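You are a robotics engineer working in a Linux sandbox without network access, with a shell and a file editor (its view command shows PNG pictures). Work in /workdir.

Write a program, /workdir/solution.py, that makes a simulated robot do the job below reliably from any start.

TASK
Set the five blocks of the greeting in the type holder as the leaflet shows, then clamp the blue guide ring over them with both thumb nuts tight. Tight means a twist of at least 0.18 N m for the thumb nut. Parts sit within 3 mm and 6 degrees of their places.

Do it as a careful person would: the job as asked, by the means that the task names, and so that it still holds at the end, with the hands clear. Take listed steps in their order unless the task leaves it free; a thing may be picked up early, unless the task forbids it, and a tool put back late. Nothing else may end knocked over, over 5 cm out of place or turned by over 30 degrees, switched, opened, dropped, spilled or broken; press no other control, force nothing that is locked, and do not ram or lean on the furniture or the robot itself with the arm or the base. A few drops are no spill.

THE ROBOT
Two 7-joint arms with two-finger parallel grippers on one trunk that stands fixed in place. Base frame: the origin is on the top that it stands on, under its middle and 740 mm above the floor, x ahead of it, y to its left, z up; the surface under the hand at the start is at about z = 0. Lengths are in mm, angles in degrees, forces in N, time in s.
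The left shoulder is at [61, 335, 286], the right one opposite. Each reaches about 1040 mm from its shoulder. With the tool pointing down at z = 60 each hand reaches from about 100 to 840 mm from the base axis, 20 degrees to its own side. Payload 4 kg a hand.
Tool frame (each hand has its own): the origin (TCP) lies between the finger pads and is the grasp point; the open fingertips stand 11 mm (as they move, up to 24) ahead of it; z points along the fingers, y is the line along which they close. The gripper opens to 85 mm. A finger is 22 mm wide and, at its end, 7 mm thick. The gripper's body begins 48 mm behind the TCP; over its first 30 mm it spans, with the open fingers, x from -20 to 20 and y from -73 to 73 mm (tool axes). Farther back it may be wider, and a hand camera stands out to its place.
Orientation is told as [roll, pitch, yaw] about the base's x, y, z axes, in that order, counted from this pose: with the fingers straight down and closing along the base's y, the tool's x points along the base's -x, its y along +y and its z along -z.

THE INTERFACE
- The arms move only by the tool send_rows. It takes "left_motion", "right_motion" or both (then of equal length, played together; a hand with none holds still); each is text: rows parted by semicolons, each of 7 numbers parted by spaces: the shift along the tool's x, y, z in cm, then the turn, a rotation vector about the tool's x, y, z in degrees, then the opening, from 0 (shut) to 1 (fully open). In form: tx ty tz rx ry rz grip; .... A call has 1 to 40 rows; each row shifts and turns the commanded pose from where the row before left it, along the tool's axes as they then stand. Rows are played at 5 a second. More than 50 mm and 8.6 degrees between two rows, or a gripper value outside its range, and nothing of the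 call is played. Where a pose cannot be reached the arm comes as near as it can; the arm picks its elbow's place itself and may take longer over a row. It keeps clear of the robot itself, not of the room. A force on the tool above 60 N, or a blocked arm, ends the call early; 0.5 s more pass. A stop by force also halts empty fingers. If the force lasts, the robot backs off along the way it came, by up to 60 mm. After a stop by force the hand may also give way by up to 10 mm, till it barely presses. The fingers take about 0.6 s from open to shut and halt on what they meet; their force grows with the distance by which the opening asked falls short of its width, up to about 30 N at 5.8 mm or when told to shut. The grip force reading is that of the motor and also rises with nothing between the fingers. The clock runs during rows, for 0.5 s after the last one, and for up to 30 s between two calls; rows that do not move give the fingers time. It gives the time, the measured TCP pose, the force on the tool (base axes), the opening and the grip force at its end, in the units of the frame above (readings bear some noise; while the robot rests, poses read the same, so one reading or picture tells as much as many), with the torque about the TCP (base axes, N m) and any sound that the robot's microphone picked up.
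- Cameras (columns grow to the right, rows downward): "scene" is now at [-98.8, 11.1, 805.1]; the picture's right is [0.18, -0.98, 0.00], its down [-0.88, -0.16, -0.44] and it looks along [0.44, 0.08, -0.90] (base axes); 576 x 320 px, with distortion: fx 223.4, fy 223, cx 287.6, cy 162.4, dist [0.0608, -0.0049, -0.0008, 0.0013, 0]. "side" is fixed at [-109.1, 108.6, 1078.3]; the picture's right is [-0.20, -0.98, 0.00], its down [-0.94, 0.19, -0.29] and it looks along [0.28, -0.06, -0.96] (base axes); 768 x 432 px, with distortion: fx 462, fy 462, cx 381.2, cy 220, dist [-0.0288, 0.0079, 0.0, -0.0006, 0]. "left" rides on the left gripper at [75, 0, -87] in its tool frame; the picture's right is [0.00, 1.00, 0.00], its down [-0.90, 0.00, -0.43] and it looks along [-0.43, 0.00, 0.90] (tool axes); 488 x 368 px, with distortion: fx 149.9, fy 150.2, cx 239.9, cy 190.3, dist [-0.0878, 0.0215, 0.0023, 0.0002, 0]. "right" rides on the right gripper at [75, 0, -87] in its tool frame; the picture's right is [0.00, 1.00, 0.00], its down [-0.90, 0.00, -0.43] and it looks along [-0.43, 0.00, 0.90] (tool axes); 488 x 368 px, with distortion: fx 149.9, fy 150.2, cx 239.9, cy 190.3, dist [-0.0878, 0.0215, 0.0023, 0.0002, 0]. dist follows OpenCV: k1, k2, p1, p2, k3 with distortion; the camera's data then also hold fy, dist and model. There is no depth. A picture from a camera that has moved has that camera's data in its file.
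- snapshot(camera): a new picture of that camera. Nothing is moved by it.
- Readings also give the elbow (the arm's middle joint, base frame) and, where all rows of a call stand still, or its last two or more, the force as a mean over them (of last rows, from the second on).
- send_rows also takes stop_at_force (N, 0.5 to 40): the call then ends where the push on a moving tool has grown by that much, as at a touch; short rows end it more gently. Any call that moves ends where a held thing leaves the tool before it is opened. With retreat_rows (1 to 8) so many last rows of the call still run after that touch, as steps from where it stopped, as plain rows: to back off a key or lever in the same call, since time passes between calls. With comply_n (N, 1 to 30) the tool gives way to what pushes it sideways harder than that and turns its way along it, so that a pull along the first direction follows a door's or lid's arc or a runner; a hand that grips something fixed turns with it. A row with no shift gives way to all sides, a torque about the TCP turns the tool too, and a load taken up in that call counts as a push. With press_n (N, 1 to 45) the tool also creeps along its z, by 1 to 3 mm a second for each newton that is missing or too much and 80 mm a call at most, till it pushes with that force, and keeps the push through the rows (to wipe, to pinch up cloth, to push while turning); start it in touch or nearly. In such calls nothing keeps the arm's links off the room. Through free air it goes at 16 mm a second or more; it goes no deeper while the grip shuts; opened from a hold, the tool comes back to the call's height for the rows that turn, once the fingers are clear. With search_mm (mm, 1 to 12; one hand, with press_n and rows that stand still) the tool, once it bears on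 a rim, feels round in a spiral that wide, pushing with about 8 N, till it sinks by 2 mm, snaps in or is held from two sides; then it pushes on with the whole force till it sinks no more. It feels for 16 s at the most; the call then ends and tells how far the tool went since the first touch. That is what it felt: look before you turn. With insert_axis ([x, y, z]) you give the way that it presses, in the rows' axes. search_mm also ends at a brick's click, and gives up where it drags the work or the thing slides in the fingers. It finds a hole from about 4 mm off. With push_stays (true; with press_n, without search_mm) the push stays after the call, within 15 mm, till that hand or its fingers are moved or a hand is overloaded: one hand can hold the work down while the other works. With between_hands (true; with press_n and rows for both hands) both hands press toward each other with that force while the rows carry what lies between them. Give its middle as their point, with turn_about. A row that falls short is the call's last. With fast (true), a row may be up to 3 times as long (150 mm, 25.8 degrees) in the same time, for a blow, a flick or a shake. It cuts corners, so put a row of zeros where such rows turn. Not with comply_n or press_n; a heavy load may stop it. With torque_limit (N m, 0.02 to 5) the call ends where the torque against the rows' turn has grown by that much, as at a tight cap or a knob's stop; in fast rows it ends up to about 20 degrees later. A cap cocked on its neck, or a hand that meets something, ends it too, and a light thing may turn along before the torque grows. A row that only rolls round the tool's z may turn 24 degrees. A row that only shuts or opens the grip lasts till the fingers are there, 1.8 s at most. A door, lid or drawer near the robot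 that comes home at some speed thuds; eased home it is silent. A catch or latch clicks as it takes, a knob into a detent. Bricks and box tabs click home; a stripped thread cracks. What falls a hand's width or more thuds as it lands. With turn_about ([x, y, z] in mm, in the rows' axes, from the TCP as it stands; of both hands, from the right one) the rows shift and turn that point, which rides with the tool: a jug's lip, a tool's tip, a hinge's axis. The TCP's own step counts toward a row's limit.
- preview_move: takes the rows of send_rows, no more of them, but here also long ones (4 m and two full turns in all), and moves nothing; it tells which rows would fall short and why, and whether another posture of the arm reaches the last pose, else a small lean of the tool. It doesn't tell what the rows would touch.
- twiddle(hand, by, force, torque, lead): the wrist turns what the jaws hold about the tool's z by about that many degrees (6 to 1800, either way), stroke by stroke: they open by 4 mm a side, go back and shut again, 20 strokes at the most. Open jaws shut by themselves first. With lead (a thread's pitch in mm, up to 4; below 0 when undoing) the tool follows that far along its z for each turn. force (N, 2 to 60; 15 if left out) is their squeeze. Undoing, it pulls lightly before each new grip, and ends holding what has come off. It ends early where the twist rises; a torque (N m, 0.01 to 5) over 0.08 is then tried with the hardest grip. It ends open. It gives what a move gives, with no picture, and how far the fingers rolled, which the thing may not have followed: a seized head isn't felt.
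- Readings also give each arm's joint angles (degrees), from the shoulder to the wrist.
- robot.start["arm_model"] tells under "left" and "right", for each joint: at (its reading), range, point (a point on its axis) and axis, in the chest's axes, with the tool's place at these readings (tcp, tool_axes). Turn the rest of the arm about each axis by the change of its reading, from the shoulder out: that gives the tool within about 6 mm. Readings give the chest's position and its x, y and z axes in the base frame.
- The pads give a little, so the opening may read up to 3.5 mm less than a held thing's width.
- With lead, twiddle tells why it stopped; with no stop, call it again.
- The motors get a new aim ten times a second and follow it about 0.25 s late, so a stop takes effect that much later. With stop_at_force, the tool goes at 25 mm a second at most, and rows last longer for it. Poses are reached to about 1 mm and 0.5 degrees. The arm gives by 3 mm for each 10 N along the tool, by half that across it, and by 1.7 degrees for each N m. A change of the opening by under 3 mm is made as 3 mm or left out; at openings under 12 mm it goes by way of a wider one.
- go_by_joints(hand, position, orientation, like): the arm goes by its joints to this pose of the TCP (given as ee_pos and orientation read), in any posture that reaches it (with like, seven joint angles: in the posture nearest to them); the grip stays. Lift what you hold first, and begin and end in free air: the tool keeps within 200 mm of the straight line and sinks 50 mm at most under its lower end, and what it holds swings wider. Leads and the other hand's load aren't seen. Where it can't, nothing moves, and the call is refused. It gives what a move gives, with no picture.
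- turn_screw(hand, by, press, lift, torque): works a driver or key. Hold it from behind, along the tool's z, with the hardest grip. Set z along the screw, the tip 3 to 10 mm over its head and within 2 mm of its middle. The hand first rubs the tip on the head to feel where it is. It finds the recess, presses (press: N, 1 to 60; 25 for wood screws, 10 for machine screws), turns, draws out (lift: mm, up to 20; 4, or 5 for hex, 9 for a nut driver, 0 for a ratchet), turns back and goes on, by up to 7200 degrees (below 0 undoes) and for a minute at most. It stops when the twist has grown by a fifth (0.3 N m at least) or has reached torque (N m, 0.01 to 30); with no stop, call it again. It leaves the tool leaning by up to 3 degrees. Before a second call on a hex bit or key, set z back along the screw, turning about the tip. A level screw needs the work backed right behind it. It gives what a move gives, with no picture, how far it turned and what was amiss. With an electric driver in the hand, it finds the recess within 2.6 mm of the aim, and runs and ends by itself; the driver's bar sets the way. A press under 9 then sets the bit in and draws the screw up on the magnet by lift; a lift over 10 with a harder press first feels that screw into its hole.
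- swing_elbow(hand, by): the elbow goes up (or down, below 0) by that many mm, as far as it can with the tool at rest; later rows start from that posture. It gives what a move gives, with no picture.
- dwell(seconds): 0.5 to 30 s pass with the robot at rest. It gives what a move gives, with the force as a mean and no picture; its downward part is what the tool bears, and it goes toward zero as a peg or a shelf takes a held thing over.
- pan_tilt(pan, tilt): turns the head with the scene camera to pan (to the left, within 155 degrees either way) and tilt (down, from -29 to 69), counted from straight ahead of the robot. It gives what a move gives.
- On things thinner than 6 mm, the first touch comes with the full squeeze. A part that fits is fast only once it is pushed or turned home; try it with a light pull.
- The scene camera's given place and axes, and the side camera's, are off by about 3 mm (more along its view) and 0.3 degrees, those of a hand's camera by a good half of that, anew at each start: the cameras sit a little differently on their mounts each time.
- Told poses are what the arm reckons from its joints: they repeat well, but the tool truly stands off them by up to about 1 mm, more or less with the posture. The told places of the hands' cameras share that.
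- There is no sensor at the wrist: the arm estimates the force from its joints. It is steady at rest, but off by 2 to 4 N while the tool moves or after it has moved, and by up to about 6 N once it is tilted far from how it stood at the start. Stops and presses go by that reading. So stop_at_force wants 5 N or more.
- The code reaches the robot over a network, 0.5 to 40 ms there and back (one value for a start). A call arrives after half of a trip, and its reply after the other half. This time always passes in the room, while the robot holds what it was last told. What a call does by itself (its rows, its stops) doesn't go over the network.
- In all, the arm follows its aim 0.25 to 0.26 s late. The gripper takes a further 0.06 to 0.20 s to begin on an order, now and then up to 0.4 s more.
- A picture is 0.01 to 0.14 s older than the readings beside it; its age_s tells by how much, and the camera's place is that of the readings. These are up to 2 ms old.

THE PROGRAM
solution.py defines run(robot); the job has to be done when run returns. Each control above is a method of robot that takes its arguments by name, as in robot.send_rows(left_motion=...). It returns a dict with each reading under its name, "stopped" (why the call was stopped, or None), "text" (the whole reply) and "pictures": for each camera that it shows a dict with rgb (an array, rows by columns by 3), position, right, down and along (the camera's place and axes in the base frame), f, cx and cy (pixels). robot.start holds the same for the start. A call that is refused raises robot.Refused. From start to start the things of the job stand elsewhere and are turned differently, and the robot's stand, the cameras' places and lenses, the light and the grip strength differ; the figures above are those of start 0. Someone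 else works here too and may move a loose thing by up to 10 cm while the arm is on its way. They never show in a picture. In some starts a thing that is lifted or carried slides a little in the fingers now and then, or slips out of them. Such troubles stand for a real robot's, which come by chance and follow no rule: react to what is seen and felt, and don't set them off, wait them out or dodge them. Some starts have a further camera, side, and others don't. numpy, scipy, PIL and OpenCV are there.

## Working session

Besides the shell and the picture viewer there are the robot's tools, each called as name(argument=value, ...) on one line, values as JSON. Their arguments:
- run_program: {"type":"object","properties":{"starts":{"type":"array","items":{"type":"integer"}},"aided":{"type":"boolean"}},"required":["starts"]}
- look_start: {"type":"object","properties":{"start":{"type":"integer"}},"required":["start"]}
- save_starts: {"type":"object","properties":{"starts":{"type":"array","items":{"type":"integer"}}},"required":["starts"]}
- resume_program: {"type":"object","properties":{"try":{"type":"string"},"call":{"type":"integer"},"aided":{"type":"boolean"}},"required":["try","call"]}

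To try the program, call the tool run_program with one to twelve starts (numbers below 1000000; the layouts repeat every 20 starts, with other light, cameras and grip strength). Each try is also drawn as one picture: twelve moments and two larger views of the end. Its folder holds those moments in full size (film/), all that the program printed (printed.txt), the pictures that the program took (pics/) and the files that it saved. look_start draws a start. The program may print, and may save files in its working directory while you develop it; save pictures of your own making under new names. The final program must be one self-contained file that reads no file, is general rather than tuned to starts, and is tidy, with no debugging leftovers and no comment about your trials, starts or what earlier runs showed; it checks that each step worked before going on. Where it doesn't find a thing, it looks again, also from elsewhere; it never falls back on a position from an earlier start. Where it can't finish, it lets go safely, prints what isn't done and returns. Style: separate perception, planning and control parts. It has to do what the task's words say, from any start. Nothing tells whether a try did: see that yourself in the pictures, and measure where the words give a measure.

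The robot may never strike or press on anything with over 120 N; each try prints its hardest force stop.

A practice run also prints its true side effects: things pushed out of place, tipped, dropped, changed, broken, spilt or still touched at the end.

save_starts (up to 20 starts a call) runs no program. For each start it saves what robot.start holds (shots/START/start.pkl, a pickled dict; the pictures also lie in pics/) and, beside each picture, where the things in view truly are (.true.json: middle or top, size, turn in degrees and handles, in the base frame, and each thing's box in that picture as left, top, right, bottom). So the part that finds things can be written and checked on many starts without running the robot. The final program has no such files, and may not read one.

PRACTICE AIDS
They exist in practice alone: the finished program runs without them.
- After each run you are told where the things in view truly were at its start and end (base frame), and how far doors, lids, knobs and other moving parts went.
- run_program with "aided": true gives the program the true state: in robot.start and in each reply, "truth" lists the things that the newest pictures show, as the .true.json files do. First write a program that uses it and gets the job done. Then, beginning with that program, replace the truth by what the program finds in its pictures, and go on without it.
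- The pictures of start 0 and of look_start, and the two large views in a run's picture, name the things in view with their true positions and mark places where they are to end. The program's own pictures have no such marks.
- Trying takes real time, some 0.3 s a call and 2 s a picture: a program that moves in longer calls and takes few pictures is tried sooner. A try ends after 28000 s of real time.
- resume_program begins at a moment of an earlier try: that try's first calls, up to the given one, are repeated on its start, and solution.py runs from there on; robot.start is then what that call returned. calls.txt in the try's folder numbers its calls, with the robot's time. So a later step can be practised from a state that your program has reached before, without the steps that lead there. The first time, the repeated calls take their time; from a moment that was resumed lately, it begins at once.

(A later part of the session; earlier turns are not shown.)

```bash
cd /workdir && cat src/a_base.py src/m_arm.py
```

```text
"""Set a greeting in a type holder, lay the guide ring over it and screw down both thumb nuts.

The file has four parts: what is known of the things and the robot, perception, planning and
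control. Lengths are in mm, angles in degrees, forces in N; places are in the base frame.
"""
import copy
import itertools
import re
from collections import Counter
from dataclasses import dataclass, replace
from functools import cached_property, lru_cache, partial

import cv2
import numpy as np
from scipy import ndimage
from scipy.spatial import ConvexHull, cKDTree
from scipy.spatial.transform import Rotation
from scipy.special import ndtr

# ======================================================================================
# The things and the robot
# ======================================================================================

PLATE = (156.0, 92.0)           # the holder's plate; its long side is the holder's x
PLATE_TOP = 15.0
POCKET, POCKET_FLOOR = (54.9, 42.9), 6.0
POCKET_PLAY = 0.45              # between the set type and each wall of the pocket
STUD_X, STUD_TOP = 60.0, 44.0
COLLAR_RADIUS, COLLAR_TOP = 12.0, 25.0

BLOCK_WIDTH, BLOCK_HEIGHT = 14.0, 23.0
BLOCK_LENGTH = {"a": 18.0, "have": 36.0, "heart": 23.0, "day": 31.0, "lovely": 54.0}
SLOTS = {"a": (-18.0, 14.0), "have": (9.0, 14.0), "heart": (-15.5, -14.0), "day": (11.5, -14.0), "lovely": (0.0, 0.0)}    # in the leaflet's order

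RING_OUTER, RING_INNER, RING_THICK = 45.0, 35.0, 6.0
TAB_END, TAB_WIDTH, HOLE_RADIUS = 74.0, 28.0, 3.2
REST_TOP = 12.0
REST_BARS = [(np.array([x, 0.0, 6.0]), np.array(half)) for x, half in ((26, (4.0, 50.0, 6.0)), (-26, (4.0, 50.0, 6.0)), (0, (26.0, 7.0, 6.0)))]

NUT_RADIUS, NUT_HEIGHT, NUT_HEAD, NUT_NECK, NUT_BORE = 12.9, 15.0, 8.5, 7.0, 3.25
THREAD_PITCH = 1.0

SMALL = (*BLOCK_LENGTH, "nut")
PARTS = (*SLOTS, "ring", "nut", "nut")

ARM_AXIS = {"left": np.array([60.0, 330.0]), "right": np.array([60.0, -330.0])}
SHOULDER_Z, WRIST_TO_TCP = 286.0, 309.5
FULL_OPENING = 85.0
CAMERA_AT = np.array([75.0, 0.0, -87.0])
TOOL_DOWN = np.diag([-1.0, 1.0, -1.0])
UP = np.array([0.0, 0.0, 1.0])
CORNER_SIGNS = np.array(list(itertools.product((-1.0, 1.0), repeat=3)))


def wrap(angle, period=360.0):
    return (angle + period / 2) % period - period / 2


def heading(angle):
    return np.array([np.cos(np.radians(angle)), np.sin(np.radians(angle)), 0.0])


def bearing(vector):
    return float(np.degrees(np.arctan2(vector[1], vector[0])))


def turn(vector):
    """Rotation matrix of a rotation vector."""
    return cv2.Rodrigues(np.radians(np.asarray(vector, float)))[0]


def turn_vector(matrix):
    return Rotation.from_matrix(matrix).as_rotvec(degrees=True)


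def apart(a, b):
    """Distance of two points as seen from above."""
    return float(np.hypot(a[0] - b[0], a[1] - b[1]))


def spaced(half, step):
    """The middles of equal pieces, each about a step long, from -half to half."""
    count = max(1, round(2 * half / step))
    return (np.arange(count) + 0.5) * 2 * half / count - half


class Pose:
    """A rigid placement: origin p, and axes as the columns of R."""

    def __init__(self, p=(0.0, 0.0, 0.0), R=None):
        self.p = np.array(p, float)
        self.R = np.eye(3) if R is None else np.array(R, float)

    @staticmethod
    def level(p, yaw):
        return Pose(p, turn(UP * yaw))

    @staticmethod
    def tool(p, yaw, lean=(0.0, 0.0, 0.0)):
        """A tool that points down, then leans by a level rotation vector."""
        return Pose(p, turn(lean) @ turn(UP * yaw) @ TOOL_DOWN)

    def __matmul__(self, other):
        return Pose(self.p + self.R @ other.p, self.R @ other.R)

    def __call__(self, points):
        return np.asarray(points, float) @ self.R.T + self.p

    def inverse(self):
        return Pose(-self.R.T @ self.p, self.R.T)

    def shifted(self, by):
        return Pose(self.p + by, self.R)

    def nudged(self, step):
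        """Shifted by step[:3] and turned about the own origin by step[3:], in the parent's axes."""
        return Pose(self.p + step[:3], turn(step[3:]) @ self.R)

    def step_to(self, other):
        return np.r_[other.p - self.p, turn_vector(other.R @ self.R.T)]

    @property
    def yaw(self):
        return bearing(self.R[:, 0])

    @property
    def tilt(self):
        return float(np.degrees(np.arccos(np.clip(self.R[2, 2], -1, 1))))

    def yaw_and_lean(self):
        """The arguments that Pose.tool makes this orientation from."""
        axis = np.cross(-UP, self.R[:, 2])
        size = np.linalg.norm(axis)
        lean = axis / max(size, 1e-9) * np.degrees(np.arctan2(size, -self.R[2, 2]))
        return bearing((turn(-lean) @ self.R @ TOOL_DOWN)[:, 0]), lean


def slide(a, b):
    """How far two poses differ; a degree counts as half a millimetre."""
    return np.linalg.norm(a.step_to(b) / [1, 1, 1, 2, 2, 2])


SEATS = {kind: Pose((*slot, POCKET_FLOOR + BLOCK_HEIGHT / 2)) for kind, slot in SLOTS.items()}       # in the holder's frame
SEATS["ring"] = Pose(UP * (COLLAR_TOP + RING_THICK))


def half_size(kind):
    """Half the extent of a block or nut. Their origins are in their middles; a block's x is its length, its z the printed face."""
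    if kind == "nut":
        return np.array([NUT_RADIUS, NUT_RADIUS, NUT_HEIGHT / 2])
    return np.array([BLOCK_LENGTH[kind], BLOCK_WIDTH, BLOCK_HEIGHT]) / 2


def corners(kind):
    """Points whose hull is the outline of a block or nut."""
    if kind == "nut":
        return np.array([heading(a) + UP * s for a in range(0, 360, 20) for s in (1, -1)]) * half_size(kind)
    return CORNER_SIGNS * half_size(kind)


def hulls(kind):
    """Point sets whose hulls cover a block, a nut or the ring. The ring's origin is in its upper face."""
    if kind != "ring":
        return [corners(kind)]
    disc = [RING_OUTER * heading(a) - UP * z for a in range(0, 360, 20) for z in (0, RING_THICK)]
    return [np.array(disc), (CORNER_SIGNS - UP) * [TAB_END, TAB_WIDTH / 2, RING_THICK / 2]]


class Solid:
    """A box, or with rounding an upright cylinder; a hollow in it; and the margin that is kept from it."""

    def __init__(self, pose, half, rounding=0.0, margin=0.0, hollow=None):
        self.pose, self.half, self.rounding, self.margin, self.hollow = pose, np.array(half, float), rounding, margin, hollow

    @staticmethod
    def rod(a, b, radius, margin=2.5):
        a, b = np.array(a, float), np.array(b, float)
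        along = Rotation.align_vectors([b - a], [UP])[0].as_matrix()
        return Solid(Pose((a + b) / 2, along), (0, 0, np.linalg.norm(b - a) / 2), radius, margin)

    def distance(self, points):
        x, y, z = np.moveaxis(np.abs((points - self.pose.p) @ self.pose.R) - self.half, -1, 0)
        flat = np.hypot(np.maximum(x, 0), np.maximum(y, 0)) + np.minimum(np.maximum(x, y), 0) - self.rounding
        distance = np.hypot(np.maximum(flat, 0), np.maximum(z, 0)) + np.minimum(np.maximum(flat, z), 0)
        if self.hollow:
            distance = np.maximum(distance, -self.hollow.distance(points))
        return distance - self.margin


def thing_solids(thing, margin=0.0):
    pose = thing.pose
    if thing.kind in BLOCK_LENGTH:
        return [Solid(pose, half_size(thing.kind), 0.0, margin)]
    if thing.kind == "nut":
        return [Solid(pose, (0, 0, NUT_HEIGHT / 2), NUT_RADIUS, margin)]
    if thing.kind == "ring":
        middle = pose @ Pose(-UP * RING_THICK / 2)
        bore = Solid(middle, (0, 0, 100), RING_INNER)
        return [Solid(middle, (0, 0, RING_THICK / 2), RING_OUTER, margin, bore),
                Solid(middle, (TAB_END, TAB_WIDTH / 2, RING_THICK / 2), 0.0, margin, bore)]
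    if thing.kind == "rest":
        return [Solid(pose @ Pose(centre), half, 0.0, margin) for centre, half in REST_BARS]
    if thing.kind == "holder":
        pocket = Solid(pose @ Pose(UP * (POCKET_FLOOR + 100)), (POCKET[0] / 2, POCKET[1] / 2, 100))
        plate = Solid(pose @ Pose(UP * PLATE_TOP / 2), (PLATE[0] / 2, PLATE[1] / 2, PLATE_TOP / 2), 0.0, 0.4 * margin, pocket)
        return [plate] + [Solid(pose @ Pose((x, 0, top / 2)), (0, 0, top / 2), radius, margin)
                          for x in (STUD_X, -STUD_X) for radius, top in ((COLLAR_RADIUS, COLLAR_TOP), (3.0, STUD_TOP))]
    return [Solid(Pose((*pose.p[:2], 12.0)), (0, 0, 12.0), 0.8 * thing.radius, margin)]


def finger_reach(opening):
    """How far the fingertips stand ahead of the TCP."""
    return -32.6 + np.sqrt(57.0 ** 2 - (opening / 2 - 5.8) ** 2)


# ======================================================================================
# Control: one arm
# ======================================================================================

TOUCH_FORCE = 5.0
FULL_TWIST, TEST_TWIST, TIGHT_TWIST = 0.3, 0.25, 0.21       # N m
MAX_ROWS = 40
JOINT_SIGNS = {"right": np.ones(7), "left": np.array([-1.0, 1.0, -1.0, 1.0, -1.0, 1.0, -1.0])}


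class Setback(Exception):
    """A step has not worked; it can be begun again."""


class GiveUp(Exception):
    """The job cannot be finished."""


@dataclass
class Load:
    kind: str
    grasp: Grasp
    hold: Pose              # the thing in the tool's frame
    astray: bool


class Arm:
    """Moves one hand, and keeps track of the pose that it is told (aim) and the one that it has (pose)."""

    def __init__(self, robot, side):
        self.robot, self.side = robot, side
        self.read(robot.start)
        self.aim = self.pose
        self.asked_opening = FULL_OPENING
        self.camera_to_tool = View(robot.start["pictures"][side]).told.inverse() @ self.pose
        self.mount = None
        self.load = None
        self.parked = False

    def read(self, reply):
        def reading(name):
            return np.array(reply[f"{self.side}_{name}"], float)

        self.pose = Pose(reading("ee_pos"), Rotation.from_euler("xyz", reading("orientation"), degrees=True).as_matrix() @ TOOL_DOWN)
        self.opening = float(reading("grip_width"))
        self.elbow, self.joints = reading("elbow"), reading("joint angles") * JOINT_SIGNS[self.side]
        self.stopped = reply["stopped"] or ""
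        self.reply = reply  #dbg

    @property
    def wrist(self):
        """The wrist's turn, counted on from the real angle of the last joint."""
        turned = self.joints[6] + self.joints[4] * np.cos(np.radians(self.joints[5]))
        return turned + wrap(polar(self.side, self.aim)[3] - turned)

    @property
    def is_turned_over(self):
        """Whether the shoulder is in a posture from which the elbow cannot come straight up."""
        return self.joints[1] < 0 or abs(self.joints[2]) > 110

    @property
    def load_points(self):
        return self.load.hold(outline_points(self.load.kind)) if self.load else None

    def solids(self):
        wrist = self.pose((0, 0, -WRIST_TO_TCP))
        return [Solid.rod((*ARM_AXIS[self.side], SHOULDER_Z), self.elbow, 60), Solid.rod(self.elbow, wrist, 55),
                Solid.rod(wrist, self.pose((0, 0, 25)), 85)]

    def snapshot(self):
        view = View(self.robot.snapshot(camera=self.side)["pictures"][self.side], opening=self.opening)
        view.tool = view.told @ self.camera_to_tool
        return view if self.mount is None else view.remount(self.mount)

    def motion(self, poses):
        steps = (a.inverse() @ b for a, b in zip([self.aim, *poses], poses))
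        rows = (" ".join(f"{v:.4f}" for v in (*step.p / 10, *turn_vector(step.R), self.asked_opening / FULL_OPENING)) for step in steps)
        return {self.side + "_motion": ";".join(rows)}

    def can_follow(self, poses):
        stride = -(-len(poses) // MAX_ROWS)
        try:
            text = self.robot.preview_move(**self.motion(poses[::-stride][::-1]))["text"]
        except self.robot.Refused:
            return False
        if "fall short" in text: note("preview", text[:300])  #dbg
        return "fall short" not in text

    def follow(self, poses, **options):
        """Go through the poses, one row each. Tells whether the last was reached without a touch."""
        self.parked = False
        for first in range(0, len(poses), MAX_ROWS):
            part, begin = poses[first:first + MAX_ROWS], self.aim
            self.read(self.robot.send_rows(**self.motion(part), **options))
            self.aim = part[-1]
            if self.stopped:
                self.take_stop(begin)
                return False
            miss = self.aim.step_to(self.pose)
            if np.linalg.norm(miss[:3]) > 12 or np.linalg.norm(miss[3:]) > 5:
                self.aim = self.pose
                raise Setback("the arm fell short")
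        return True

    def take_stop(self, begin):
        """Find the aim after a stop. Anything but a touch that was asked for is a setback."""
        way = self.aim.p - begin.p
        if "row's line" in self.stopped and np.linalg.norm(way) > 0.01:
            self.aim = self.aim.shifted(way * (way @ (self.pose.p - self.aim.p)) / (way @ way))
            return
        self.aim = self.pose
        raise Setback(self.stopped)

    def steps(self, start, goal, step, angle=6.0):
        way = start.step_to(goal)
        count = max(1, int(np.ceil(max(np.linalg.norm(way[:3]) / step, np.linalg.norm(way[3:]) / angle))))
        return [start.nudged(way * (i + 1) / count) for i in range(count)]

    def through(self, *goals, step=12.0, angle=6.0):
        """Straight from goal to goal."""
        poses = [pose for a, b in zip([self.aim, *goals], goals) for pose in self.steps(a, b, step, angle)]
        self.follow(poses + poses[-1:])

    def lower(self, by, slow=8.0, force=TOUCH_FORCE, step=1.5, way=UP):
        """Straight down, the last part slowly, till something is felt. Tells whether it was.
        The force reading is coarse, so only a stop that comes again at the same height counts."""
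        goal, last = self.aim.shifted(-way * by), np.inf
        while self.aim.p[2] > goal.p[2] + 0.3:
            brake = goal.shifted(way * min(slow, self.aim.p[2] - goal.p[2]))
            poses = self.steps(self.aim, brake, 5.0) + self.steps(brake, goal, step)
            if self.follow(poses, stop_at_force=force):
                return False
            if last - self.pose.p[2] < 0.8:
                return True
            last = self.pose.p[2]
        return True

    def settle(self, goal, tolerance=0.4, tries=3):
        """Come down onto a pose from just above it, and again till the reading agrees with it."""
        self.through(goal.shifted(UP * 4), goal)
        for _ in range(tries - 1):
            miss = self.pose.step_to(goal)
            if np.hypot(*miss[:2]) < tolerance and abs(miss[5]) < 0.7 * tolerance:
                break
            aim = self.aim.nudged(0.7 * miss)
            self.through(aim.shifted(UP * 4), aim)
        note("settle", self.pose.step_to(goal).round(2))  #dbg

    def grip(self, opening):
        self.asked_opening = float(np.clip(opening, 0, FULL_OPENING))
        self.follow([self.aim] * 2)

    def travel(self, goal, obstacles):
        """Go to a pose on a way that is clear of the obstacles. Tells whether there was one."""
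        for _ in range(2):
            self.trust_reading()
            ways = routes(self.side, self.aim, self.wrist, goal, self.opening, obstacles, self.load_points)
            poses = next(filter(self.can_follow, itertools.islice(ways, 5)), None)
            if poses is None:
                note("no way to", ps(goal))  #dbg
                return False
            self.follow(poses + poses[-1:])
            if np.linalg.norm(self.pose.p - goal.p) < 2.5:
                break
        self.raise_elbow()
        return True

    def trust_reading(self):
        """In free air the hand is where it is told to be; what stops have left uncertain ends here."""
        miss = self.aim.step_to(self.pose)
        if np.linalg.norm(miss[:3]) > 1.6 or np.linalg.norm(miss[3:]) > 0.8:
            self.aim = self.pose

    def twiddle(self, by, torque=FULL_TWIST):
        """Turn what is between the fingers along its thread. Gives the twist that stopped that, or zero."""
        self.read(self.robot.twiddle(hand=self.side, by=by, lead=THREAD_PITCH * float(np.sign(by)), torque=torque))
        self.aim, self.asked_opening = self.pose, self.opening
        note("twiddle", self.pose.p, self.opening, self.reply["t"], [line for line in self.reply["text"].split("\n") if "rolled" in line or "strokes" in line])  #dbg
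        slipped = re.search(r"about ([\d.]+) N m", self.stopped)
        return torque if "torque asked for" in self.stopped else float(slipped[1]) if slipped else 0.0

    def straighten(self):
        """High above the table: go by the joints into the posture with the elbow up."""
        arm = Posture(self.side, [self.aim])
        joints = np.r_[bearing(arm.outward[0]), arm.slant, 0.0, self.joints[3], np.ravel(arm.wrist_angles)] * JOINT_SIGNS[self.side]
        orientation = Rotation.from_matrix(self.aim.R @ TOOL_DOWN).as_euler("xyz", degrees=True)
        self.read(self.robot.go_by_joints(hand=self.side, position=self.aim.p.tolist(), orientation=orientation.tolist(), like=joints.tolist()))
        note("straightened", joints.round(), self.joints)  #dbg
        self.trust_reading()

    def raise_elbow(self):
        upright = Posture(self.side, [self.pose]).elbows[0]
        if np.linalg.norm(upright - self.elbow) > 110 and upright[2] - self.elbow[2] > 12:
            self.read(self.robot.swing_elbow(hand=self.side, by=float(min(upright[2] - self.elbow[2], 400.0))))
            note("elbow", upright.round(), self.elbow, self.joints)  #dbg
            self.trust_reading()
```

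```bash
cd /workdir && cat src/n_cell.py src/z_job.py
```

```text
# ======================================================================================
# Control: both arms and the cameras
# ======================================================================================

def hover(arm, tool, opening):
    """The pose above this one at which the hand and its load pass over everything."""
    return raised(tool, opening, SAFE_HEIGHT, arm.load_points, UP if arm.load else way_out(tool))


class Cell:
    """Lets one arm work while the other is out of the way, and keeps the picture of the world fresh."""

    def __init__(self, robot):
        self.robot = robot
        self.arms = {side: Arm(robot, side) for side in ARM_AXIS}
        self.fixed_cameras = [name for name in robot.start["pictures"] if name not in ARM_AXIS]
        self.head = robot.start["head pan, tilt"]
        self.world = None
        self.last_side = None

    def fixed_views(self):
        return [View(self.robot.snapshot(camera=name)["pictures"][name]) for name in self.fixed_cameras]

    def head_views(self):
        """Pictures of the scene camera with the head turned to both sides."""
        for pan in (self.head[0] + 30, self.head[0] - 30):
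            self.robot.pan_tilt(pan=float(pan), tilt=60.0)
            yield View(self.robot.snapshot(camera="scene")["pictures"]["scene"])
        self.robot.pan_tilt(pan=float(self.head[0]), tilt=float(min(self.head[1], 68.9)))

    def find_room(self):
        views = [View(picture) for picture in self.robot.start["pictures"].values()]
        leaflet = find_leaflet(views) or find_leaflet(views + list(self.head_views()))
        if leaflet is None:
            raise GiveUp("the leaflet is not to be seen")
        self.world = World(leaflet)
        for view in views:
            self.world.observe_table(view)

    def obstacles(self, arm):
        return solids(self.world) + self.arms[other(arm.side)].solids()

    def travel(self, arm, goals):
        """Go to the first of the poses that there is a way to."""
        return any(arm.travel(goal, self.obstacles(arm)) for goal in itertools.islice(goals, 6))

    def park(self, arm):
        if not arm.parked:
            arm.parked = self.travel(arm, parking_poses(arm.side, arm.aim, arm.wrist, self.world, self.obstacles(arm)))
            if arm.parked and arm.is_turned_over:
                arm.straighten()

    def park_both(self):
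        for side in sorted(ARM_AXIS, key=lambda side: side != self.last_side):
            self.park(self.arms[side])

    def use(self, side):
        self.park(self.arms[other(side)])
        if self.arms[side].is_turned_over and not self.arms[side].load:
            self.park(self.arms[side])
        self.last_side = side
        return self.arms[side]

    def look(self, arm):
        view = arm.snapshot()
        log_view(view)  #dbg
        if arm.load:
            view.hide([(view.tool @ arm.load.hold)(points) for points in hulls(arm.load.kind)])
        self.world.observe(view, arm.load and arm.load.kind)
        return view

    def overview(self, wide=False):
        self.park_both()
        for view in self.fixed_views() + (list(self.head_views()) if wide else []):
            self.world.observe(view)

    def inspect(self, point, side=None, wrist=None, aside=30.0):
        """Take a close picture of a point. Gives the view, or None."""
        def unhandiness(name):
            distance = apart(point, ARM_AXIS[name])
            return not 170 < distance < 760, self.arms[name].mount is None, name != self.last_side, abs(distance - HANDY_RADIUS)

        for name in [side] if side else sorted(ARM_AXIS, key=unhandiness):
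            arm = self.arms[name]
            poses = list(itertools.islice(viewpoints(name, arm.aim, arm.wrist, point, self.world, wrist, aside), 0, 40, 7))
            if not poses:
                continue
            if arm.load:
                poses = [hover(arm, pose, arm.opening) for pose in poses]
            elif arm.asked_opening < FULL_OPENING:
                arm.grip(FULL_OPENING)
            if self.travel(self.use(name), poses):
                return self.look(arm)
        return None

    def views_round(self, point, side=None, wrist=None):
        """Close pictures of a point: a steep one, and then one from each of three sides."""
        steep = self.inspect(point, side, wrist)
        if steep:
            yield steep
            arm = self.arms[self.last_side]
            wrists = (110, 0, -110) if arm.wrist > 0 else (-110, 0, 110)
            yield from filter(None, (self.inspect(point, arm.side, turned, 85.0) for turned in wrists))

    def examine(self, point, views):
        views = list(views)
        if len(views) > 1:
            self.world.sort_out(views, point)

    def follow_hints(self, visits):
        """Look closely at the things that have only been seen from afar, the likeliest first. Yields after each."""
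        world = self.world

        def hints():
            return [t for t in world.things if t.view is None and t.kind != "rest" and not t.placed and world.on_table(t.pose.p, -20.0)]

        def dullness(hint):
            here = self.arms[self.last_side].pose.p if self.last_side else world.leaflet.p
            interest = min(hint.sureness, 1.5) + 2.5 * hint.astray + {"holder": 5.0, "ring": 1.5}.get(hint.kind, 0.0)
            return hint.visits + apart(hint.pose.p, here) / 500 + apart(hint.pose.p, world.leaflet.p) // 600 - interest

        for _ in range(30):
            hint = min((t for t in hints() if t.visits < visits), key=dullness, default=None)
            if hint is None:
                return
            note("hint", hint.kind, hint.pose.p.round(), hint.visits, round(hint.sureness, 2), hint.astray)  #dbg
            point = hint.pose.p
            views = self.views_round(point, wrist=(None, 100, -100, 0)[hint.visits % 4])
            hint.visits += 1
            steep = next(views, None)
            if steep and world.holder and world.holder.view is steep and self.arms[self.last_side].mount is None:
                self.calibrate(self.arms[self.last_side])
            if steep and hint in hints() and hint.kind != "holder" and (world.fallen or hint.visits > 2):
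                self.examine(point, [steep, *views])
            yield

    def ways_to_look(self):
        """Looks from ever more places. Yields after each."""
        yield from self.follow_hints(1 if self.world.fallen else 2)
        self.overview()
        yield from self.follow_hints(3)
        if self.world.holder:
            self.examine(self.world.holder.pose.p, self.views_round(self.world.holder.pose.p))
            yield
        self.world.forget(self.world.fallen)
        self.overview(wide=True)
        yield from self.follow_hints(4)
        for depth, sign in ((90, 1), (260, -1), (430, 1)):
            for along in np.linspace(-380, 380, 5) * sign:
                point = self.world.leaflet((along, -depth, 0))
                if self.world.on_table(point, 0.0) and self.inspect(point):
                    yield
                    yield from self.follow_hints(3)

    def search(self):
        """Look till the holder and all the parts are accounted for."""
        world = self.world
        if world.missing and all(world.missing for _ in self.ways_to_look()):
            raise GiveUp(f"not found: {', '.join(world.missing)}")
        world.forget([t for t in world.things if t.kind in PARTS and not t.placed and t.view is None])

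    def calibrate(self, arm):
        """Learn how the camera sits on the hand from three views of the holder."""
        wrists = (100, 0, -100) if arm.wrist > 0 else (-100, 0, 100)
        views = list(filter(None, (self.inspect(self.world.holder.pose.p, arm.side, wrist) for wrist in wrists)))
        if len(views) > 1:
            mount, fit = fit_mount(views, holder_shape, level_at(self.world.holder.pose, 0.0))
            note("mount", mount, ps(fit.pose), round(fit.share, 2), fit.count)  #dbg
            if fit.share > 0.65 and np.abs(mount[:3]).max() < 7:
                arm.mount = mount
                self.world.move_holder(fit.pose, views[-1])
                return
        raise Setback("the holder could not be measured")


# ======================================================================================
# The job
# ======================================================================================

PATIENCE = 24               # steps in a row that may go by without one more part in its seat


class Job:
    """Takes one step after another, each chosen by what is known at the time."""

    def __init__(self, robot):
        self.cell = Cell(robot)
        self.troubles = (Setback, robot.Refused)
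        self.main = None            # the side of the arm that fills the holder
        self.checked = True         # whether the holder has been looked into since a hand was last busy with a part

    @property
    def world(self):
        return self.cell.world

    @property
    def to_do(self):
        return self.world.to_do if self.world else PARTS

    def run(self):
        self.cell.find_room()
        self.work()

    def work(self):
        fewest, idle = len(PARTS), 0
        while idle < PATIENCE:
            checkpoint(self)  #dbg
            try:
                self.recover()
                if self.checked and not self.to_do:
                    return
                self.step()
            except self.troubles as trouble:
                print("Trying again:", trouble)
            idle += 1
            if len(self.to_do) < fewest:
                fewest, idle, self.world.shunned = len(self.to_do), 0, []
        raise GiveUp("too many setbacks")

    def step(self):
        if self.main is None:
            return self.prepare()
        self.cell.search()
        self.world.free_covered_seats()
        strays = [thing for thing in self.world.things if thing.astray]
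        if strays:
            return self.clear(max(strays, key=lambda thing: thing.pose(np.vstack(hulls(thing.kind)))[:, 2].max() + (thing.kind == "lovely")))
        if not self.checked:
            return self.check_holder()
        if not is_workable(self.main, self.world.holder.pose, self.world):
            return self.shift_holder()
        if self.cell.arms[self.main].mount is None:
            return self.cell.calibrate(self.cell.use(self.main))
        return self.deliver(self.to_do[0])

    def prepare(self):
        """Find all the things, and choose the arm that fills the holder and the way round that the greeting stands."""
        self.cell.overview()
        self.cell.search()
        holder = self.world.holder
        options = [(side, holder.pose @ Pose.level((0, 0, 0), yaw)) for side in ARM_AXIS for yaw in (0, 180)]
        self.main, holder.pose = min(options, key=lambda option: burden(*option, self.world))
        report(self.world)  #dbg

    def check_holder(self):
        """See that all that has been put into the holder sits right. Under a tight nut nothing can move."""
        if len(self.to_do) < len(PARTS) and not self.world.is_clamped:
            views = list(itertools.islice(self.cell.views_round(self.world.holder.pose.p, self.main), 2))
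            if self.world.holder.view not in views:
                raise Setback("the holder could not be looked into")
            self.world.check_placed(views)
        self.checked = not self.world.fallen

    def shift_holder(self):
        move = holder_slide(self.main, self.main, self.world) or holder_slide(other(self.main), self.main, self.world)
        if move is None:
            raise GiveUp("the holder stands where no hand can fill it")
        arm = self.cell.use(move.side)
        if self.approach(arm, move):
            self.checked = False
            slide_holder(self.cell, arm, move)

    def clear(self, stray):
        move = clearing_move(self.main, stray, self.world)
        if move is None:
            stray.doubt()
            self.world.shunned = []
            raise Setback(f"no hand can take the {stray.kind} as it lies")
        self.carry_out(move)

    def deliver(self, kind):
        moves = list(filter(None, (next_move(self.main, thing, self.world) for thing in self.world.all(kind))))
        if moves:
            self.carry_out(max(moves, key=lambda move: move.final))
        else:
            self.world.one(kind).astray = True

    def approach(self, arm, move):
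        """Bring the open hand over a thing and look. Gives the thing if it still lies as planned."""
        thing, grasp, planned = move.thing, move.grasp, move.thing.pose
        arm.grip(grasp.opening)
        if not self.cell.travel(arm, [hover(arm, planned @ grasp.tool, grasp.opening)]):
            self.world.shunned.append(planned @ grasp.tool)
            raise Setback(f"no way to the {thing.kind}")
        if thing.astray:
            return thing
        view = self.cell.look(arm)
        if thing in self.world.things and thing.view is not view:
            view = self.cell.inspect(planned.p, arm.side)
        for found in self.world.all(thing.kind):
            turned = 0.0 if thing.kind == "nut" else wrap(found.pose.yaw - planned.yaw)
            if view and found.view is view and apart(found.pose.p, planned.p) < 8 and abs(turned) < 8:
                ignored = [found] + [t for t in self.world.things if t.placed and thing.kind == "holder"]
                return found if can_lower(arm.side, found.pose @ grasp.tool, grasp.opening, solids(self.world, ignored, 1.5)) else None
        if thing.view is not view:
            thing.view = None
        return None

    def carry_out(self, move):
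        note("move", move.thing.kind, move.side, move.final, move.thing.astray, move.grasp.turns_left, "from", ps(move.thing.pose), "to", ps(move.target), "tool", ps(move.thing.pose @ move.grasp.tool), move.grasp.width)  #dbg
        seat = self.world.holder.pose.inverse() @ move.target
        arm = self.cell.use(move.side)
        thing = self.approach(arm, move)
        if thing is None:
            return
        self.pick_up(arm, thing, move)
        if not move.final:
            return set_down(self.cell, arm, [move.target])
        bring_to_holder(self.cell, arm, seat)
        self.seat(arm, thing.kind, self.world.holder.pose @ seat)

    def pick_up(self, arm, thing, move):
        if move.final or thing.astray:
            self.checked = False
        try:
            take(arm, thing, move.grasp)
        except Setback:
            self.world.shunned.append(thing.pose @ move.grasp.tool)
            thing.doubt()
            raise
        self.world.forget([thing])
        for stray in self.world.things:
            if stray.astray:
                stray.doubt()
        if move.final:
            arm.load.hold = measure_load(arm, arm.snapshot(), 3.0) or arm.load.hold
        lift_clear(arm)
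        check_grip(arm)

    def seat(self, arm, kind, target):
        """Put the held part into its seat. The last block is pressed home."""
        thing = Thing(kind, target, placed=True)
        if kind == "nut":
            screw_on(arm, target)
        elif kind == "ring":
            seat_ring(arm, target)
        elif kind == "lovely":
            seat_last_block(self.cell, arm, Slot(arm, self.world.holder.pose))
        else:
            alone = not any(self.world.one(name, placed=True) for name, (_, y) in SLOTS.items() if y == SLOTS[kind][1])
            seat_outer_block(arm, Slot(arm, self.world.holder.pose), alone)
        self.world.things.append(thing)
        if kind == "lovely" and feel_top(arm, target(UP * BLOCK_HEIGHT / 2)) > 2.5:
            thing.doubt()

    def recover(self):
        """Bring the hands up clear and empty. What has slipped out of one is looked for where it fell."""
        for arm in self.cell.arms.values():
            if arm.load and arm.load.kind == "holder":
                self.world.move_holder(level_at(release(arm), 0.0), None)
            if arm.load:
                arm.grip(0.0)
                if arm.opening < 4.0:
                    self.world.things.append(Thing(arm.load.kind, level_at(arm.pose @ arm.load.hold, 8.0), astray=True))
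                    arm.load, self.checked = None, False
            lift_clear(arm)
            if arm.load:
                set_down(self.cell, arm)

    def wind_up(self):
        """End with the hands empty and out of the way. With no better place, a load is let go on what is under it."""
        for in_place in (False, False, True) if self.world else ():
            try:
                for arm in self.cell.arms.values():
                    if arm.load and in_place:
                        arm.lower(lowest_point(arm.aim, arm.opening, arm.load_points) + 3.0, 50.0)
                        release(arm)
                self.recover()
                self.cell.park_both()
                return
            except self.troubles as trouble:
                print("While clearing up:", trouble)


def conclude(job, work):
    try:
        work()
        outcome = "Done: the greeting is set, and the ring is clamped with both nuts tight."
    except GiveUp as reason:
        outcome = f"Not done: {', '.join(job.to_do)} ({reason})."
    job.wind_up()
    print(outcome)


def run(robot):
    job = Job(robot)
    conclude(job, job.run)
```

```bash
cd /workdir && cat src/o_skills.py; ls runs | tail -8; ls -la runs/020_start14 | head -30
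```

```text
# ======================================================================================
# Control: taking things and setting them down
# ======================================================================================

RING_IN_HAND = np.array([3.0, 3.0, 3.0, 3.0, 3.0, 3.0])


def lift_clear(arm):
    rise = hover(arm, arm.aim, arm.opening).p - arm.aim.p
    if rise[2] > 0.5:
        slow = arm.aim.shifted(rise * min(10.0 / rise[2], 1.0))
        arm.follow(arm.steps(arm.aim, slow, 4.0) + arm.steps(slow, arm.aim.shifted(rise), 12.0))


def measure_load(arm, view, limit):
    """Where a picture shows the held thing in the hand; None unless that is within a limit of where it should be."""
    kind, expected = arm.load.kind, view.tool @ arm.load.hold
    if kind == "ring":
        pose = fit_ring([view.blinded(0)], expected, RING_IN_HAND)
    else:
        likeness, shift = find_mark(view, kind, expected, 8.0)
        note("likeness", round(likeness, 2))  #dbg
        pose = expected @ Pose(shift) if likeness > 0.5 else None
    note("in hand", kind, pose and arm.load.hold.step_to(view.tool.inverse() @ pose).round(2))  #dbg
    return view.tool.inverse() @ pose if pose and slide(expected, pose) < limit else None


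def check_hold(arm, view, ring_limit=2.2):
    """Gives the load's pose in the hand. A picture tells all of that for the ring, but little for a
    block or a nut: when they have slid, they have to be set down and taken anew."""
    hold = measure_load(arm, view, ring_limit if arm.load.kind == "ring" else 1.2)
    if hold is None:
        raise Setback(f"the {arm.load.kind} has slid in the fingers")
    return hold


def check_grip(arm):
    if arm.opening < arm.load.grasp.width - 3.0:
        raise Setback(f"the {arm.load.kind} has left the fingers")


def take(arm, thing, grasp):
    """From above a thing, go down and grip it."""
    tool = thing.pose @ grasp.tool
    way = way_out(tool)
    arm.through(hover(arm, tool, grasp.opening))
    if arm.lower(arm.aim.p[2] - tool.p[2], 12.0 * thing.astray, way=way) and arm.pose.p[2] > tool.p[2] + 1.5:
        raise Setback(f"the fingers met something over the {thing.kind}")
    if abs(arm.pose.p[2] - tool.p[2]) > 0.6:
        arm.through(arm.aim.shifted(way * 4), arm.aim.shifted(way * 0.7 * (tool.p[2] - arm.pose.p[2])))
    arm.grip(0.0)
    note("grip", thing.kind, arm.opening, tool.step_to(arm.pose).round(1))  #dbg
    if not -2.5 < arm.opening - grasp.width < 1.2:
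        arm.grip(grasp.opening)
        raise Setback(f"the grip on the {thing.kind} is not as wide as it should be")
    hold = grasp.tool.inverse()
    hold.p[::2] = arm.pose.inverse()(thing.pose.p)[::2]
    arm.load = Load(thing.kind, grasp, hold, thing.astray)


def release(arm):
    """Open the fingers and go up. Gives the pose in which the thing was let go."""
    pose = arm.pose @ arm.load.hold
    arm.grip(arm.load.grasp.release)
    arm.load = None
    lift_clear(arm)
    return pose


def set_down(cell, arm, planned=()):
    """Put the held thing on the table, in the first pose, planned or near by, that can be reached and is seen to be free."""
    load, world = arm.load, cell.world
    near = planned[0].p if planned else arm.pose.p
    for target in itertools.islice(itertools.chain(planned, drop_off(arm.side, load.kind, load.grasp, near, world)), 24):
        tool = target @ load.hold.inverse()

        def has_room():
            return is_free(world, load.kind, target, solids(world), 4.0) and can_set_down(arm.side, target, load.grasp, solids(world))

        if has_room() and cell.travel(arm, [hover(arm, tool, arm.opening)]) and cell.look(arm) and has_room():
            arm.lower(arm.aim.p[2] - tool.p[2] + 3.0, 14.0)
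            note("set down", load.kind, (arm.pose.p[2] - tool.p[2]).round(1))  #dbg
            pose = release(arm)
            world.things.append(Thing(load.kind, pose if load.astray else level_at(pose, target.p[2]), astray=load.astray))
            return
    raise Setback(f"no place to set the {load.kind} down")


def slide_holder(cell, arm, move):
    take(arm, move.thing, move.grasp)
    arm.through(move.target @ move.grasp.tool, step=4.0, angle=1.5)
    lag = arm.aim.step_to(arm.pose)
    arm.through(arm.aim.nudged(lag * [1, 1, 0, 0, 0, 1]))
    cell.world.move_holder(level_at(release(arm), 0.0), None)


# ======================================================================================
# Control: putting things into their seats
# ======================================================================================

NUT_OPENING = 2 * NUT_RADIUS + 13
PUSH = 1.3                  # how far the hand is sent past a wall, to bring a block against it
PECKS = [radius * heading(angle) for radius, angles in ((0.0, [0]), (0.6, (0, 180, 90, 270)), (1.2, range(45, 405, 45)), (1.8, range(0, 360, 40)))
         for angle in angles]


def bring_to_holder(cell, arm, seat):
    """Carry the load over its seat, and measure it and the holder in one picture. The seat is in the holder's frame."""
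    world, load = cell.world, arm.load
    for _ in range(4):
        before = world.holder.pose
        tool = before @ seat @ load.hold.inverse()
        ahead = tool.R[:, 0] * [-1, -1, 0]
        if not cell.travel(arm, (hover(arm, tool, arm.opening).shifted(ahead * by) for by in (35.0, 15.0, 0.0))):
            raise Setback("no way to the holder")
        view = cell.look(arm)
        check_grip(arm)
        hold, load.hold = load.hold, check_hold(arm, view, 15.0)
        if slide(hold, load.hold) > 2.2:
            load.grasp = replace(load.grasp, tool=load.hold.inverse())
            continue
        if world.holder.view is not view:
            cell.inspect(world.holder.pose.p, arm.side)
        if world.holder.view is None:
            break
        if apart(before.p, world.holder.pose.p) < 8 and abs(wrap(before.yaw - world.holder.pose.yaw)) < 5:
            if can_seat(arm.side, load.kind, world.holder.pose @ seat, load.grasp, round_holder(world)):
                return
            break
    raise Setback("the holder is not where it can be filled")


def line_up(arm, tool, tolerance):
    """Bring the hand exactly to a pose just above the holder, and see that its load has stayed put."""
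    arm.settle(tool, tolerance)
    view = arm.snapshot()
    log_view(view)  #dbg
    check_hold(arm, view)


class Slot:
    """Tool poses that put the held block at a shift from its slot, with its foot at a height."""

    def __init__(self, arm, holder):
        self.arm, self.hold = arm, arm.load.hold
        self.origin = holder @ Pose((*SLOTS[arm.load.kind], BLOCK_HEIGHT / 2))

    def block(self, x, y, height):
        return self.origin @ Pose((x, y, height))

    def __call__(self, x, y, height):
        return self.block(x, y, height) @ self.hold.inverse()

    @property
    def place(self):
        """The held block's shift, and the height of its foot."""
        return self.origin.inverse()((self.arm.pose @ self.hold).p)

    def shift(self, x, y, z=0.0):
        return self.arm.aim.shifted(self.origin.R @ [x, y, z])

    def lower_to(self, height, slow=8.0, step=1.5):
        self.arm.lower(self.place[2] - height, slow, step=step)
        note("height", self.place.round(1))  #dbg
        return self.place[2]


def seat_outer_block(arm, slot, alone):
    """A block of the top or bottom row goes in with room to spare, and is then pushed into its corner.
    The second of a row comes ever nearer to its neighbour, till it gets past the pocket's rim."""
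    out_x, out_y = np.sign(SLOTS[arm.load.kind])
    x, y = out_x * (-2.0 if alone else 1.5), -2.0 * out_y
    arm.through(slot(x, y, SAFE_HEIGHT))
    line_up(arm, slot(x, y, POCKET_FLOOR + BLOCK_HEIGHT + 3), 0.8)
    if not alone:
        if slot.lower_to(PLATE_TOP + 5, 0.0) > PLATE_TOP + 8:
            raise Setback("a block caught on its neighbour")
        for nearer in (0.2, -0.35, -0.9, -1.45):
            arm.settle(slot(out_x * nearer, y, PLATE_TOP + 2.5), 0.3)
            if slot.lower_to(PLATE_TOP - 4, step=0.7) < PLATE_TOP - 2.5:
                break
        else:
            raise Setback("a block finds no room beside its neighbour")
    if slot.lower_to(POCKET_FLOOR - 2.5, 6.0) > POCKET_FLOOR + 3.5:
        raise Setback("a block caught on the pocket's rim")
    push = POCKET_PLAY + PUSH
    arm.through(slot.shift(0, 0, 1.0), slot.shift((out_x * push - x) * alone, out_y * push - y, 1.0), step=1.0)
    note("pushed", slot.place.round(1), arm.reply[arm.side + "_wrist_force"])  #dbg
    release(arm)


def seat_last_block(cell, arm, slot):
    """The middle row fills the gap: it is worked in edge first, and let go when it is in the pocket."""
    tops, spare = POCKET_FLOOR + BLOCK_HEIGHT, 3.0
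    sign = wedge_sides(arm.side, slot.block(0, 0, POCKET_FLOOR), arm.load.grasp, round_holder(cell.world))[0]

    def tilted(y, height, share=1.0):
        return wedged(slot.block(0, sign * y, height), sign, share) @ slot.hold.inverse()

    arm.through(slot(0, 0, SAFE_HEIGHT), tilted(POCKET_PLAY - spare, tops + 12), angle=4.0)
    line_up(arm, tilted(POCKET_PLAY - spare, tops + 3), 0.6)
    start = arm.pose.p[2]
    felt = arm.lower(8.5)
    depth = start - arm.pose.p[2] - 3
    note("wedge", felt, round(depth, 1))  #dbg
    if depth < 0.5:
        raise Setback("the last block finds no gap")
    offset = tilted(POCKET_PLAY - spare, tops - depth).step_to(arm.aim)
    height = tops - depth + (0.8 if felt else 3.0)
    arm.through(*(tilted(y, height).nudged(offset) for y in (POCKET_PLAY - spare, POCKET_PLAY + 1.0)), step=1.0)
    arm.follow([tilted(POCKET_PLAY + 1.0, height, share).nudged(offset) for share in np.linspace(0.9, 0, 10)])
    note("upright", slot.place.round(1), arm.reply[arm.side + "_wrist_force"])  #dbg
    if slot.lower_to(tops - 7) > tops - 5:
        raise Setback("the last block caught on its neighbours")
    above = slot.shift(0, -sign * (POCKET_PLAY + 1.0), PLATE_TOP + 1.5 - slot.place[2])
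    for x in (0.0, 0.6, -0.6, 1.2, -1.2, 0.3, -0.3, 1.8, -1.8):
        start = above.shifted(slot.origin.R[:, 0] * x)
        arm.through(start.shifted(UP * 4), start, step=3.0)
        if slot.lower_to(PLATE_TOP - 2.2) < PLATE_TOP - 1.3:
            release(arm)
            return
    raise Setback("the last block caught on the pocket's rim")


def feel_top(arm, point):
    """Press with shut fingers on a face that should be at this point. Gives how much higher it is."""
    yaw = arm.aim.yaw_and_lean()[0]
    arm.grip(0.0)
    start = max(point[2] + 13, SAFE_HEIGHT - 12)
    arm.through(Pose.tool((*point[:2], start + finger_reach(0.0)), yaw))
    arm.lower(start - point[2] + 2.5, 15.0, 8.0)
    excess = arm.pose.p[2] - finger_reach(0.0) - point[2]
    note("pressed", round(excess, 1))  #dbg
    lift_clear(arm)
    return excess


def peck(arm, tool, above, depth, needed):
    """Come down over a seat at one small shift after another, till the load goes on by `needed`. Tells whether it did."""
    arm.through(hover(arm, tool, arm.opening))
    line_up(arm, tool.shifted(UP * above), 0.35)
    centre = arm.aim
    for count, shift in enumerate(PECKS):
        if count:
            start = centre.shifted(tool.R @ shift * [1, 1, 0])
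            arm.through(arm.aim.shifted(UP * (centre.p[2] + 3 - arm.aim.p[2])), start.shifted(UP * 3), start, step=4.0)
        arm.lower(depth, depth)
        note("peck", shift[:2].round(1), tool.step_to(arm.pose).round(1))  #dbg
        if centre.p[2] - arm.pose.p[2] > needed:
            return True
    return False


def seat_ring(arm, target):
    tool = target @ arm.load.hold.inverse()
    above = STUD_TOP - COLLAR_TOP + 2.5
    if not peck(arm, tool, above, above + 2.0, 8.0):
        raise Setback("the ring does not go onto the studs")
    for shift in PECKS[1:10]:
        if arm.pose.p[2] - tool.p[2] < 2.2:
            release(arm)
            return
        arm.through(tool.shifted(UP * 7 + tool.R @ shift * [1, 1, 0]), step=3.0)
        arm.lower(9.0)
        note("wiggle", shift[:2].round(1), tool.step_to(arm.pose).round(1))  #dbg
    raise Setback("the ring does not go down over the blocks")


def turn_tight(arm, height):
    """Turn the nut in the fingers down till the twist has twice shown that it is tight. Tells whether it has.
    From the second go on, the hand is kept near a height at which it has a full hold of the seated nut."""
    tight = [arm.twiddle(1800) >= TIGHT_TWIST]
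    while sum(tight) < 2 and len(tight) < 8:
        if abs(arm.pose.p[2] - height) > 3.0:
            arm.through(arm.aim.shifted(UP * (height - arm.aim.p[2])), step=2.0)
        torque = TEST_TWIST if any(tight) or len(tight) > 3 else FULL_TWIST
        tight.append(arm.twiddle(120 if tight[-1] else 1800, torque) >= TIGHT_TWIST)
    arm.grip(NUT_OPENING)
    lift_clear(arm)
    return any(tight)


def unscrew(arm, tool):
    """Take the nut that lies at this tool pose off its stud. Tells whether it is in the fingers."""
    arm.grip(NUT_OPENING)
    arm.through(hover(arm, tool, NUT_OPENING), tool, step=5.0)
    for _ in range(6):
        arm.twiddle(-1800)
        if arm.opening < 2 * NUT_RADIUS + 1.2:
            arm.asked_opening = 0.0
            return True
    return False


def screw_on(arm, target):
    """Put the nut on its stud and turn it tight. It has to be felt right down on the ring, or it comes off again."""
    load, tool = arm.load, target @ arm.load.hold.inverse()
    above = STUD_TOP - COLLAR_TOP - RING_THICK + 2.5
    if not peck(arm, tool, above, above, 7.0):
        raise Setback("the nut does not go onto its stud")
    arm.load = None
    tight = turn_tight(arm, tool.p[2] + 2.0)
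    excess = feel_top(arm, target(UP * NUT_HEIGHT / 2))
    if tight and abs(excess) < 2.5:
        return
    if not unscrew(arm, tool.shifted(UP * max(excess, 0.0))):
        raise GiveUp("a nut neither comes tight nor off again")
    arm.load = load
    raise Setback("the nut does not come tight")


018_start11
018_start16
018_start8
019_start12
019_start13
019_start14
019_start16
020_start14
total 1496
drwxr-xr-x  4 agent agent    4096 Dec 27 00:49 .
drwxr-xr-x 34 agent agent    4096 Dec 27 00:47 ..
-rw-r--r--  1 agent agent    1291 Jan  1  1970 calls.txt
drwxr-xr-x  2 agent agent    4096 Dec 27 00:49 film
-rw-r--r--  1 agent agent 1348584 Jan  1  1970 film.png
drwxr-xr-x  2 agent agent    4096 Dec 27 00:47 pics
-rw-r--r--  1 agent agent    5925 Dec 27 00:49 printed.txt
-rw-r--r--  1 agent agent  151321 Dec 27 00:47 solution.py
```

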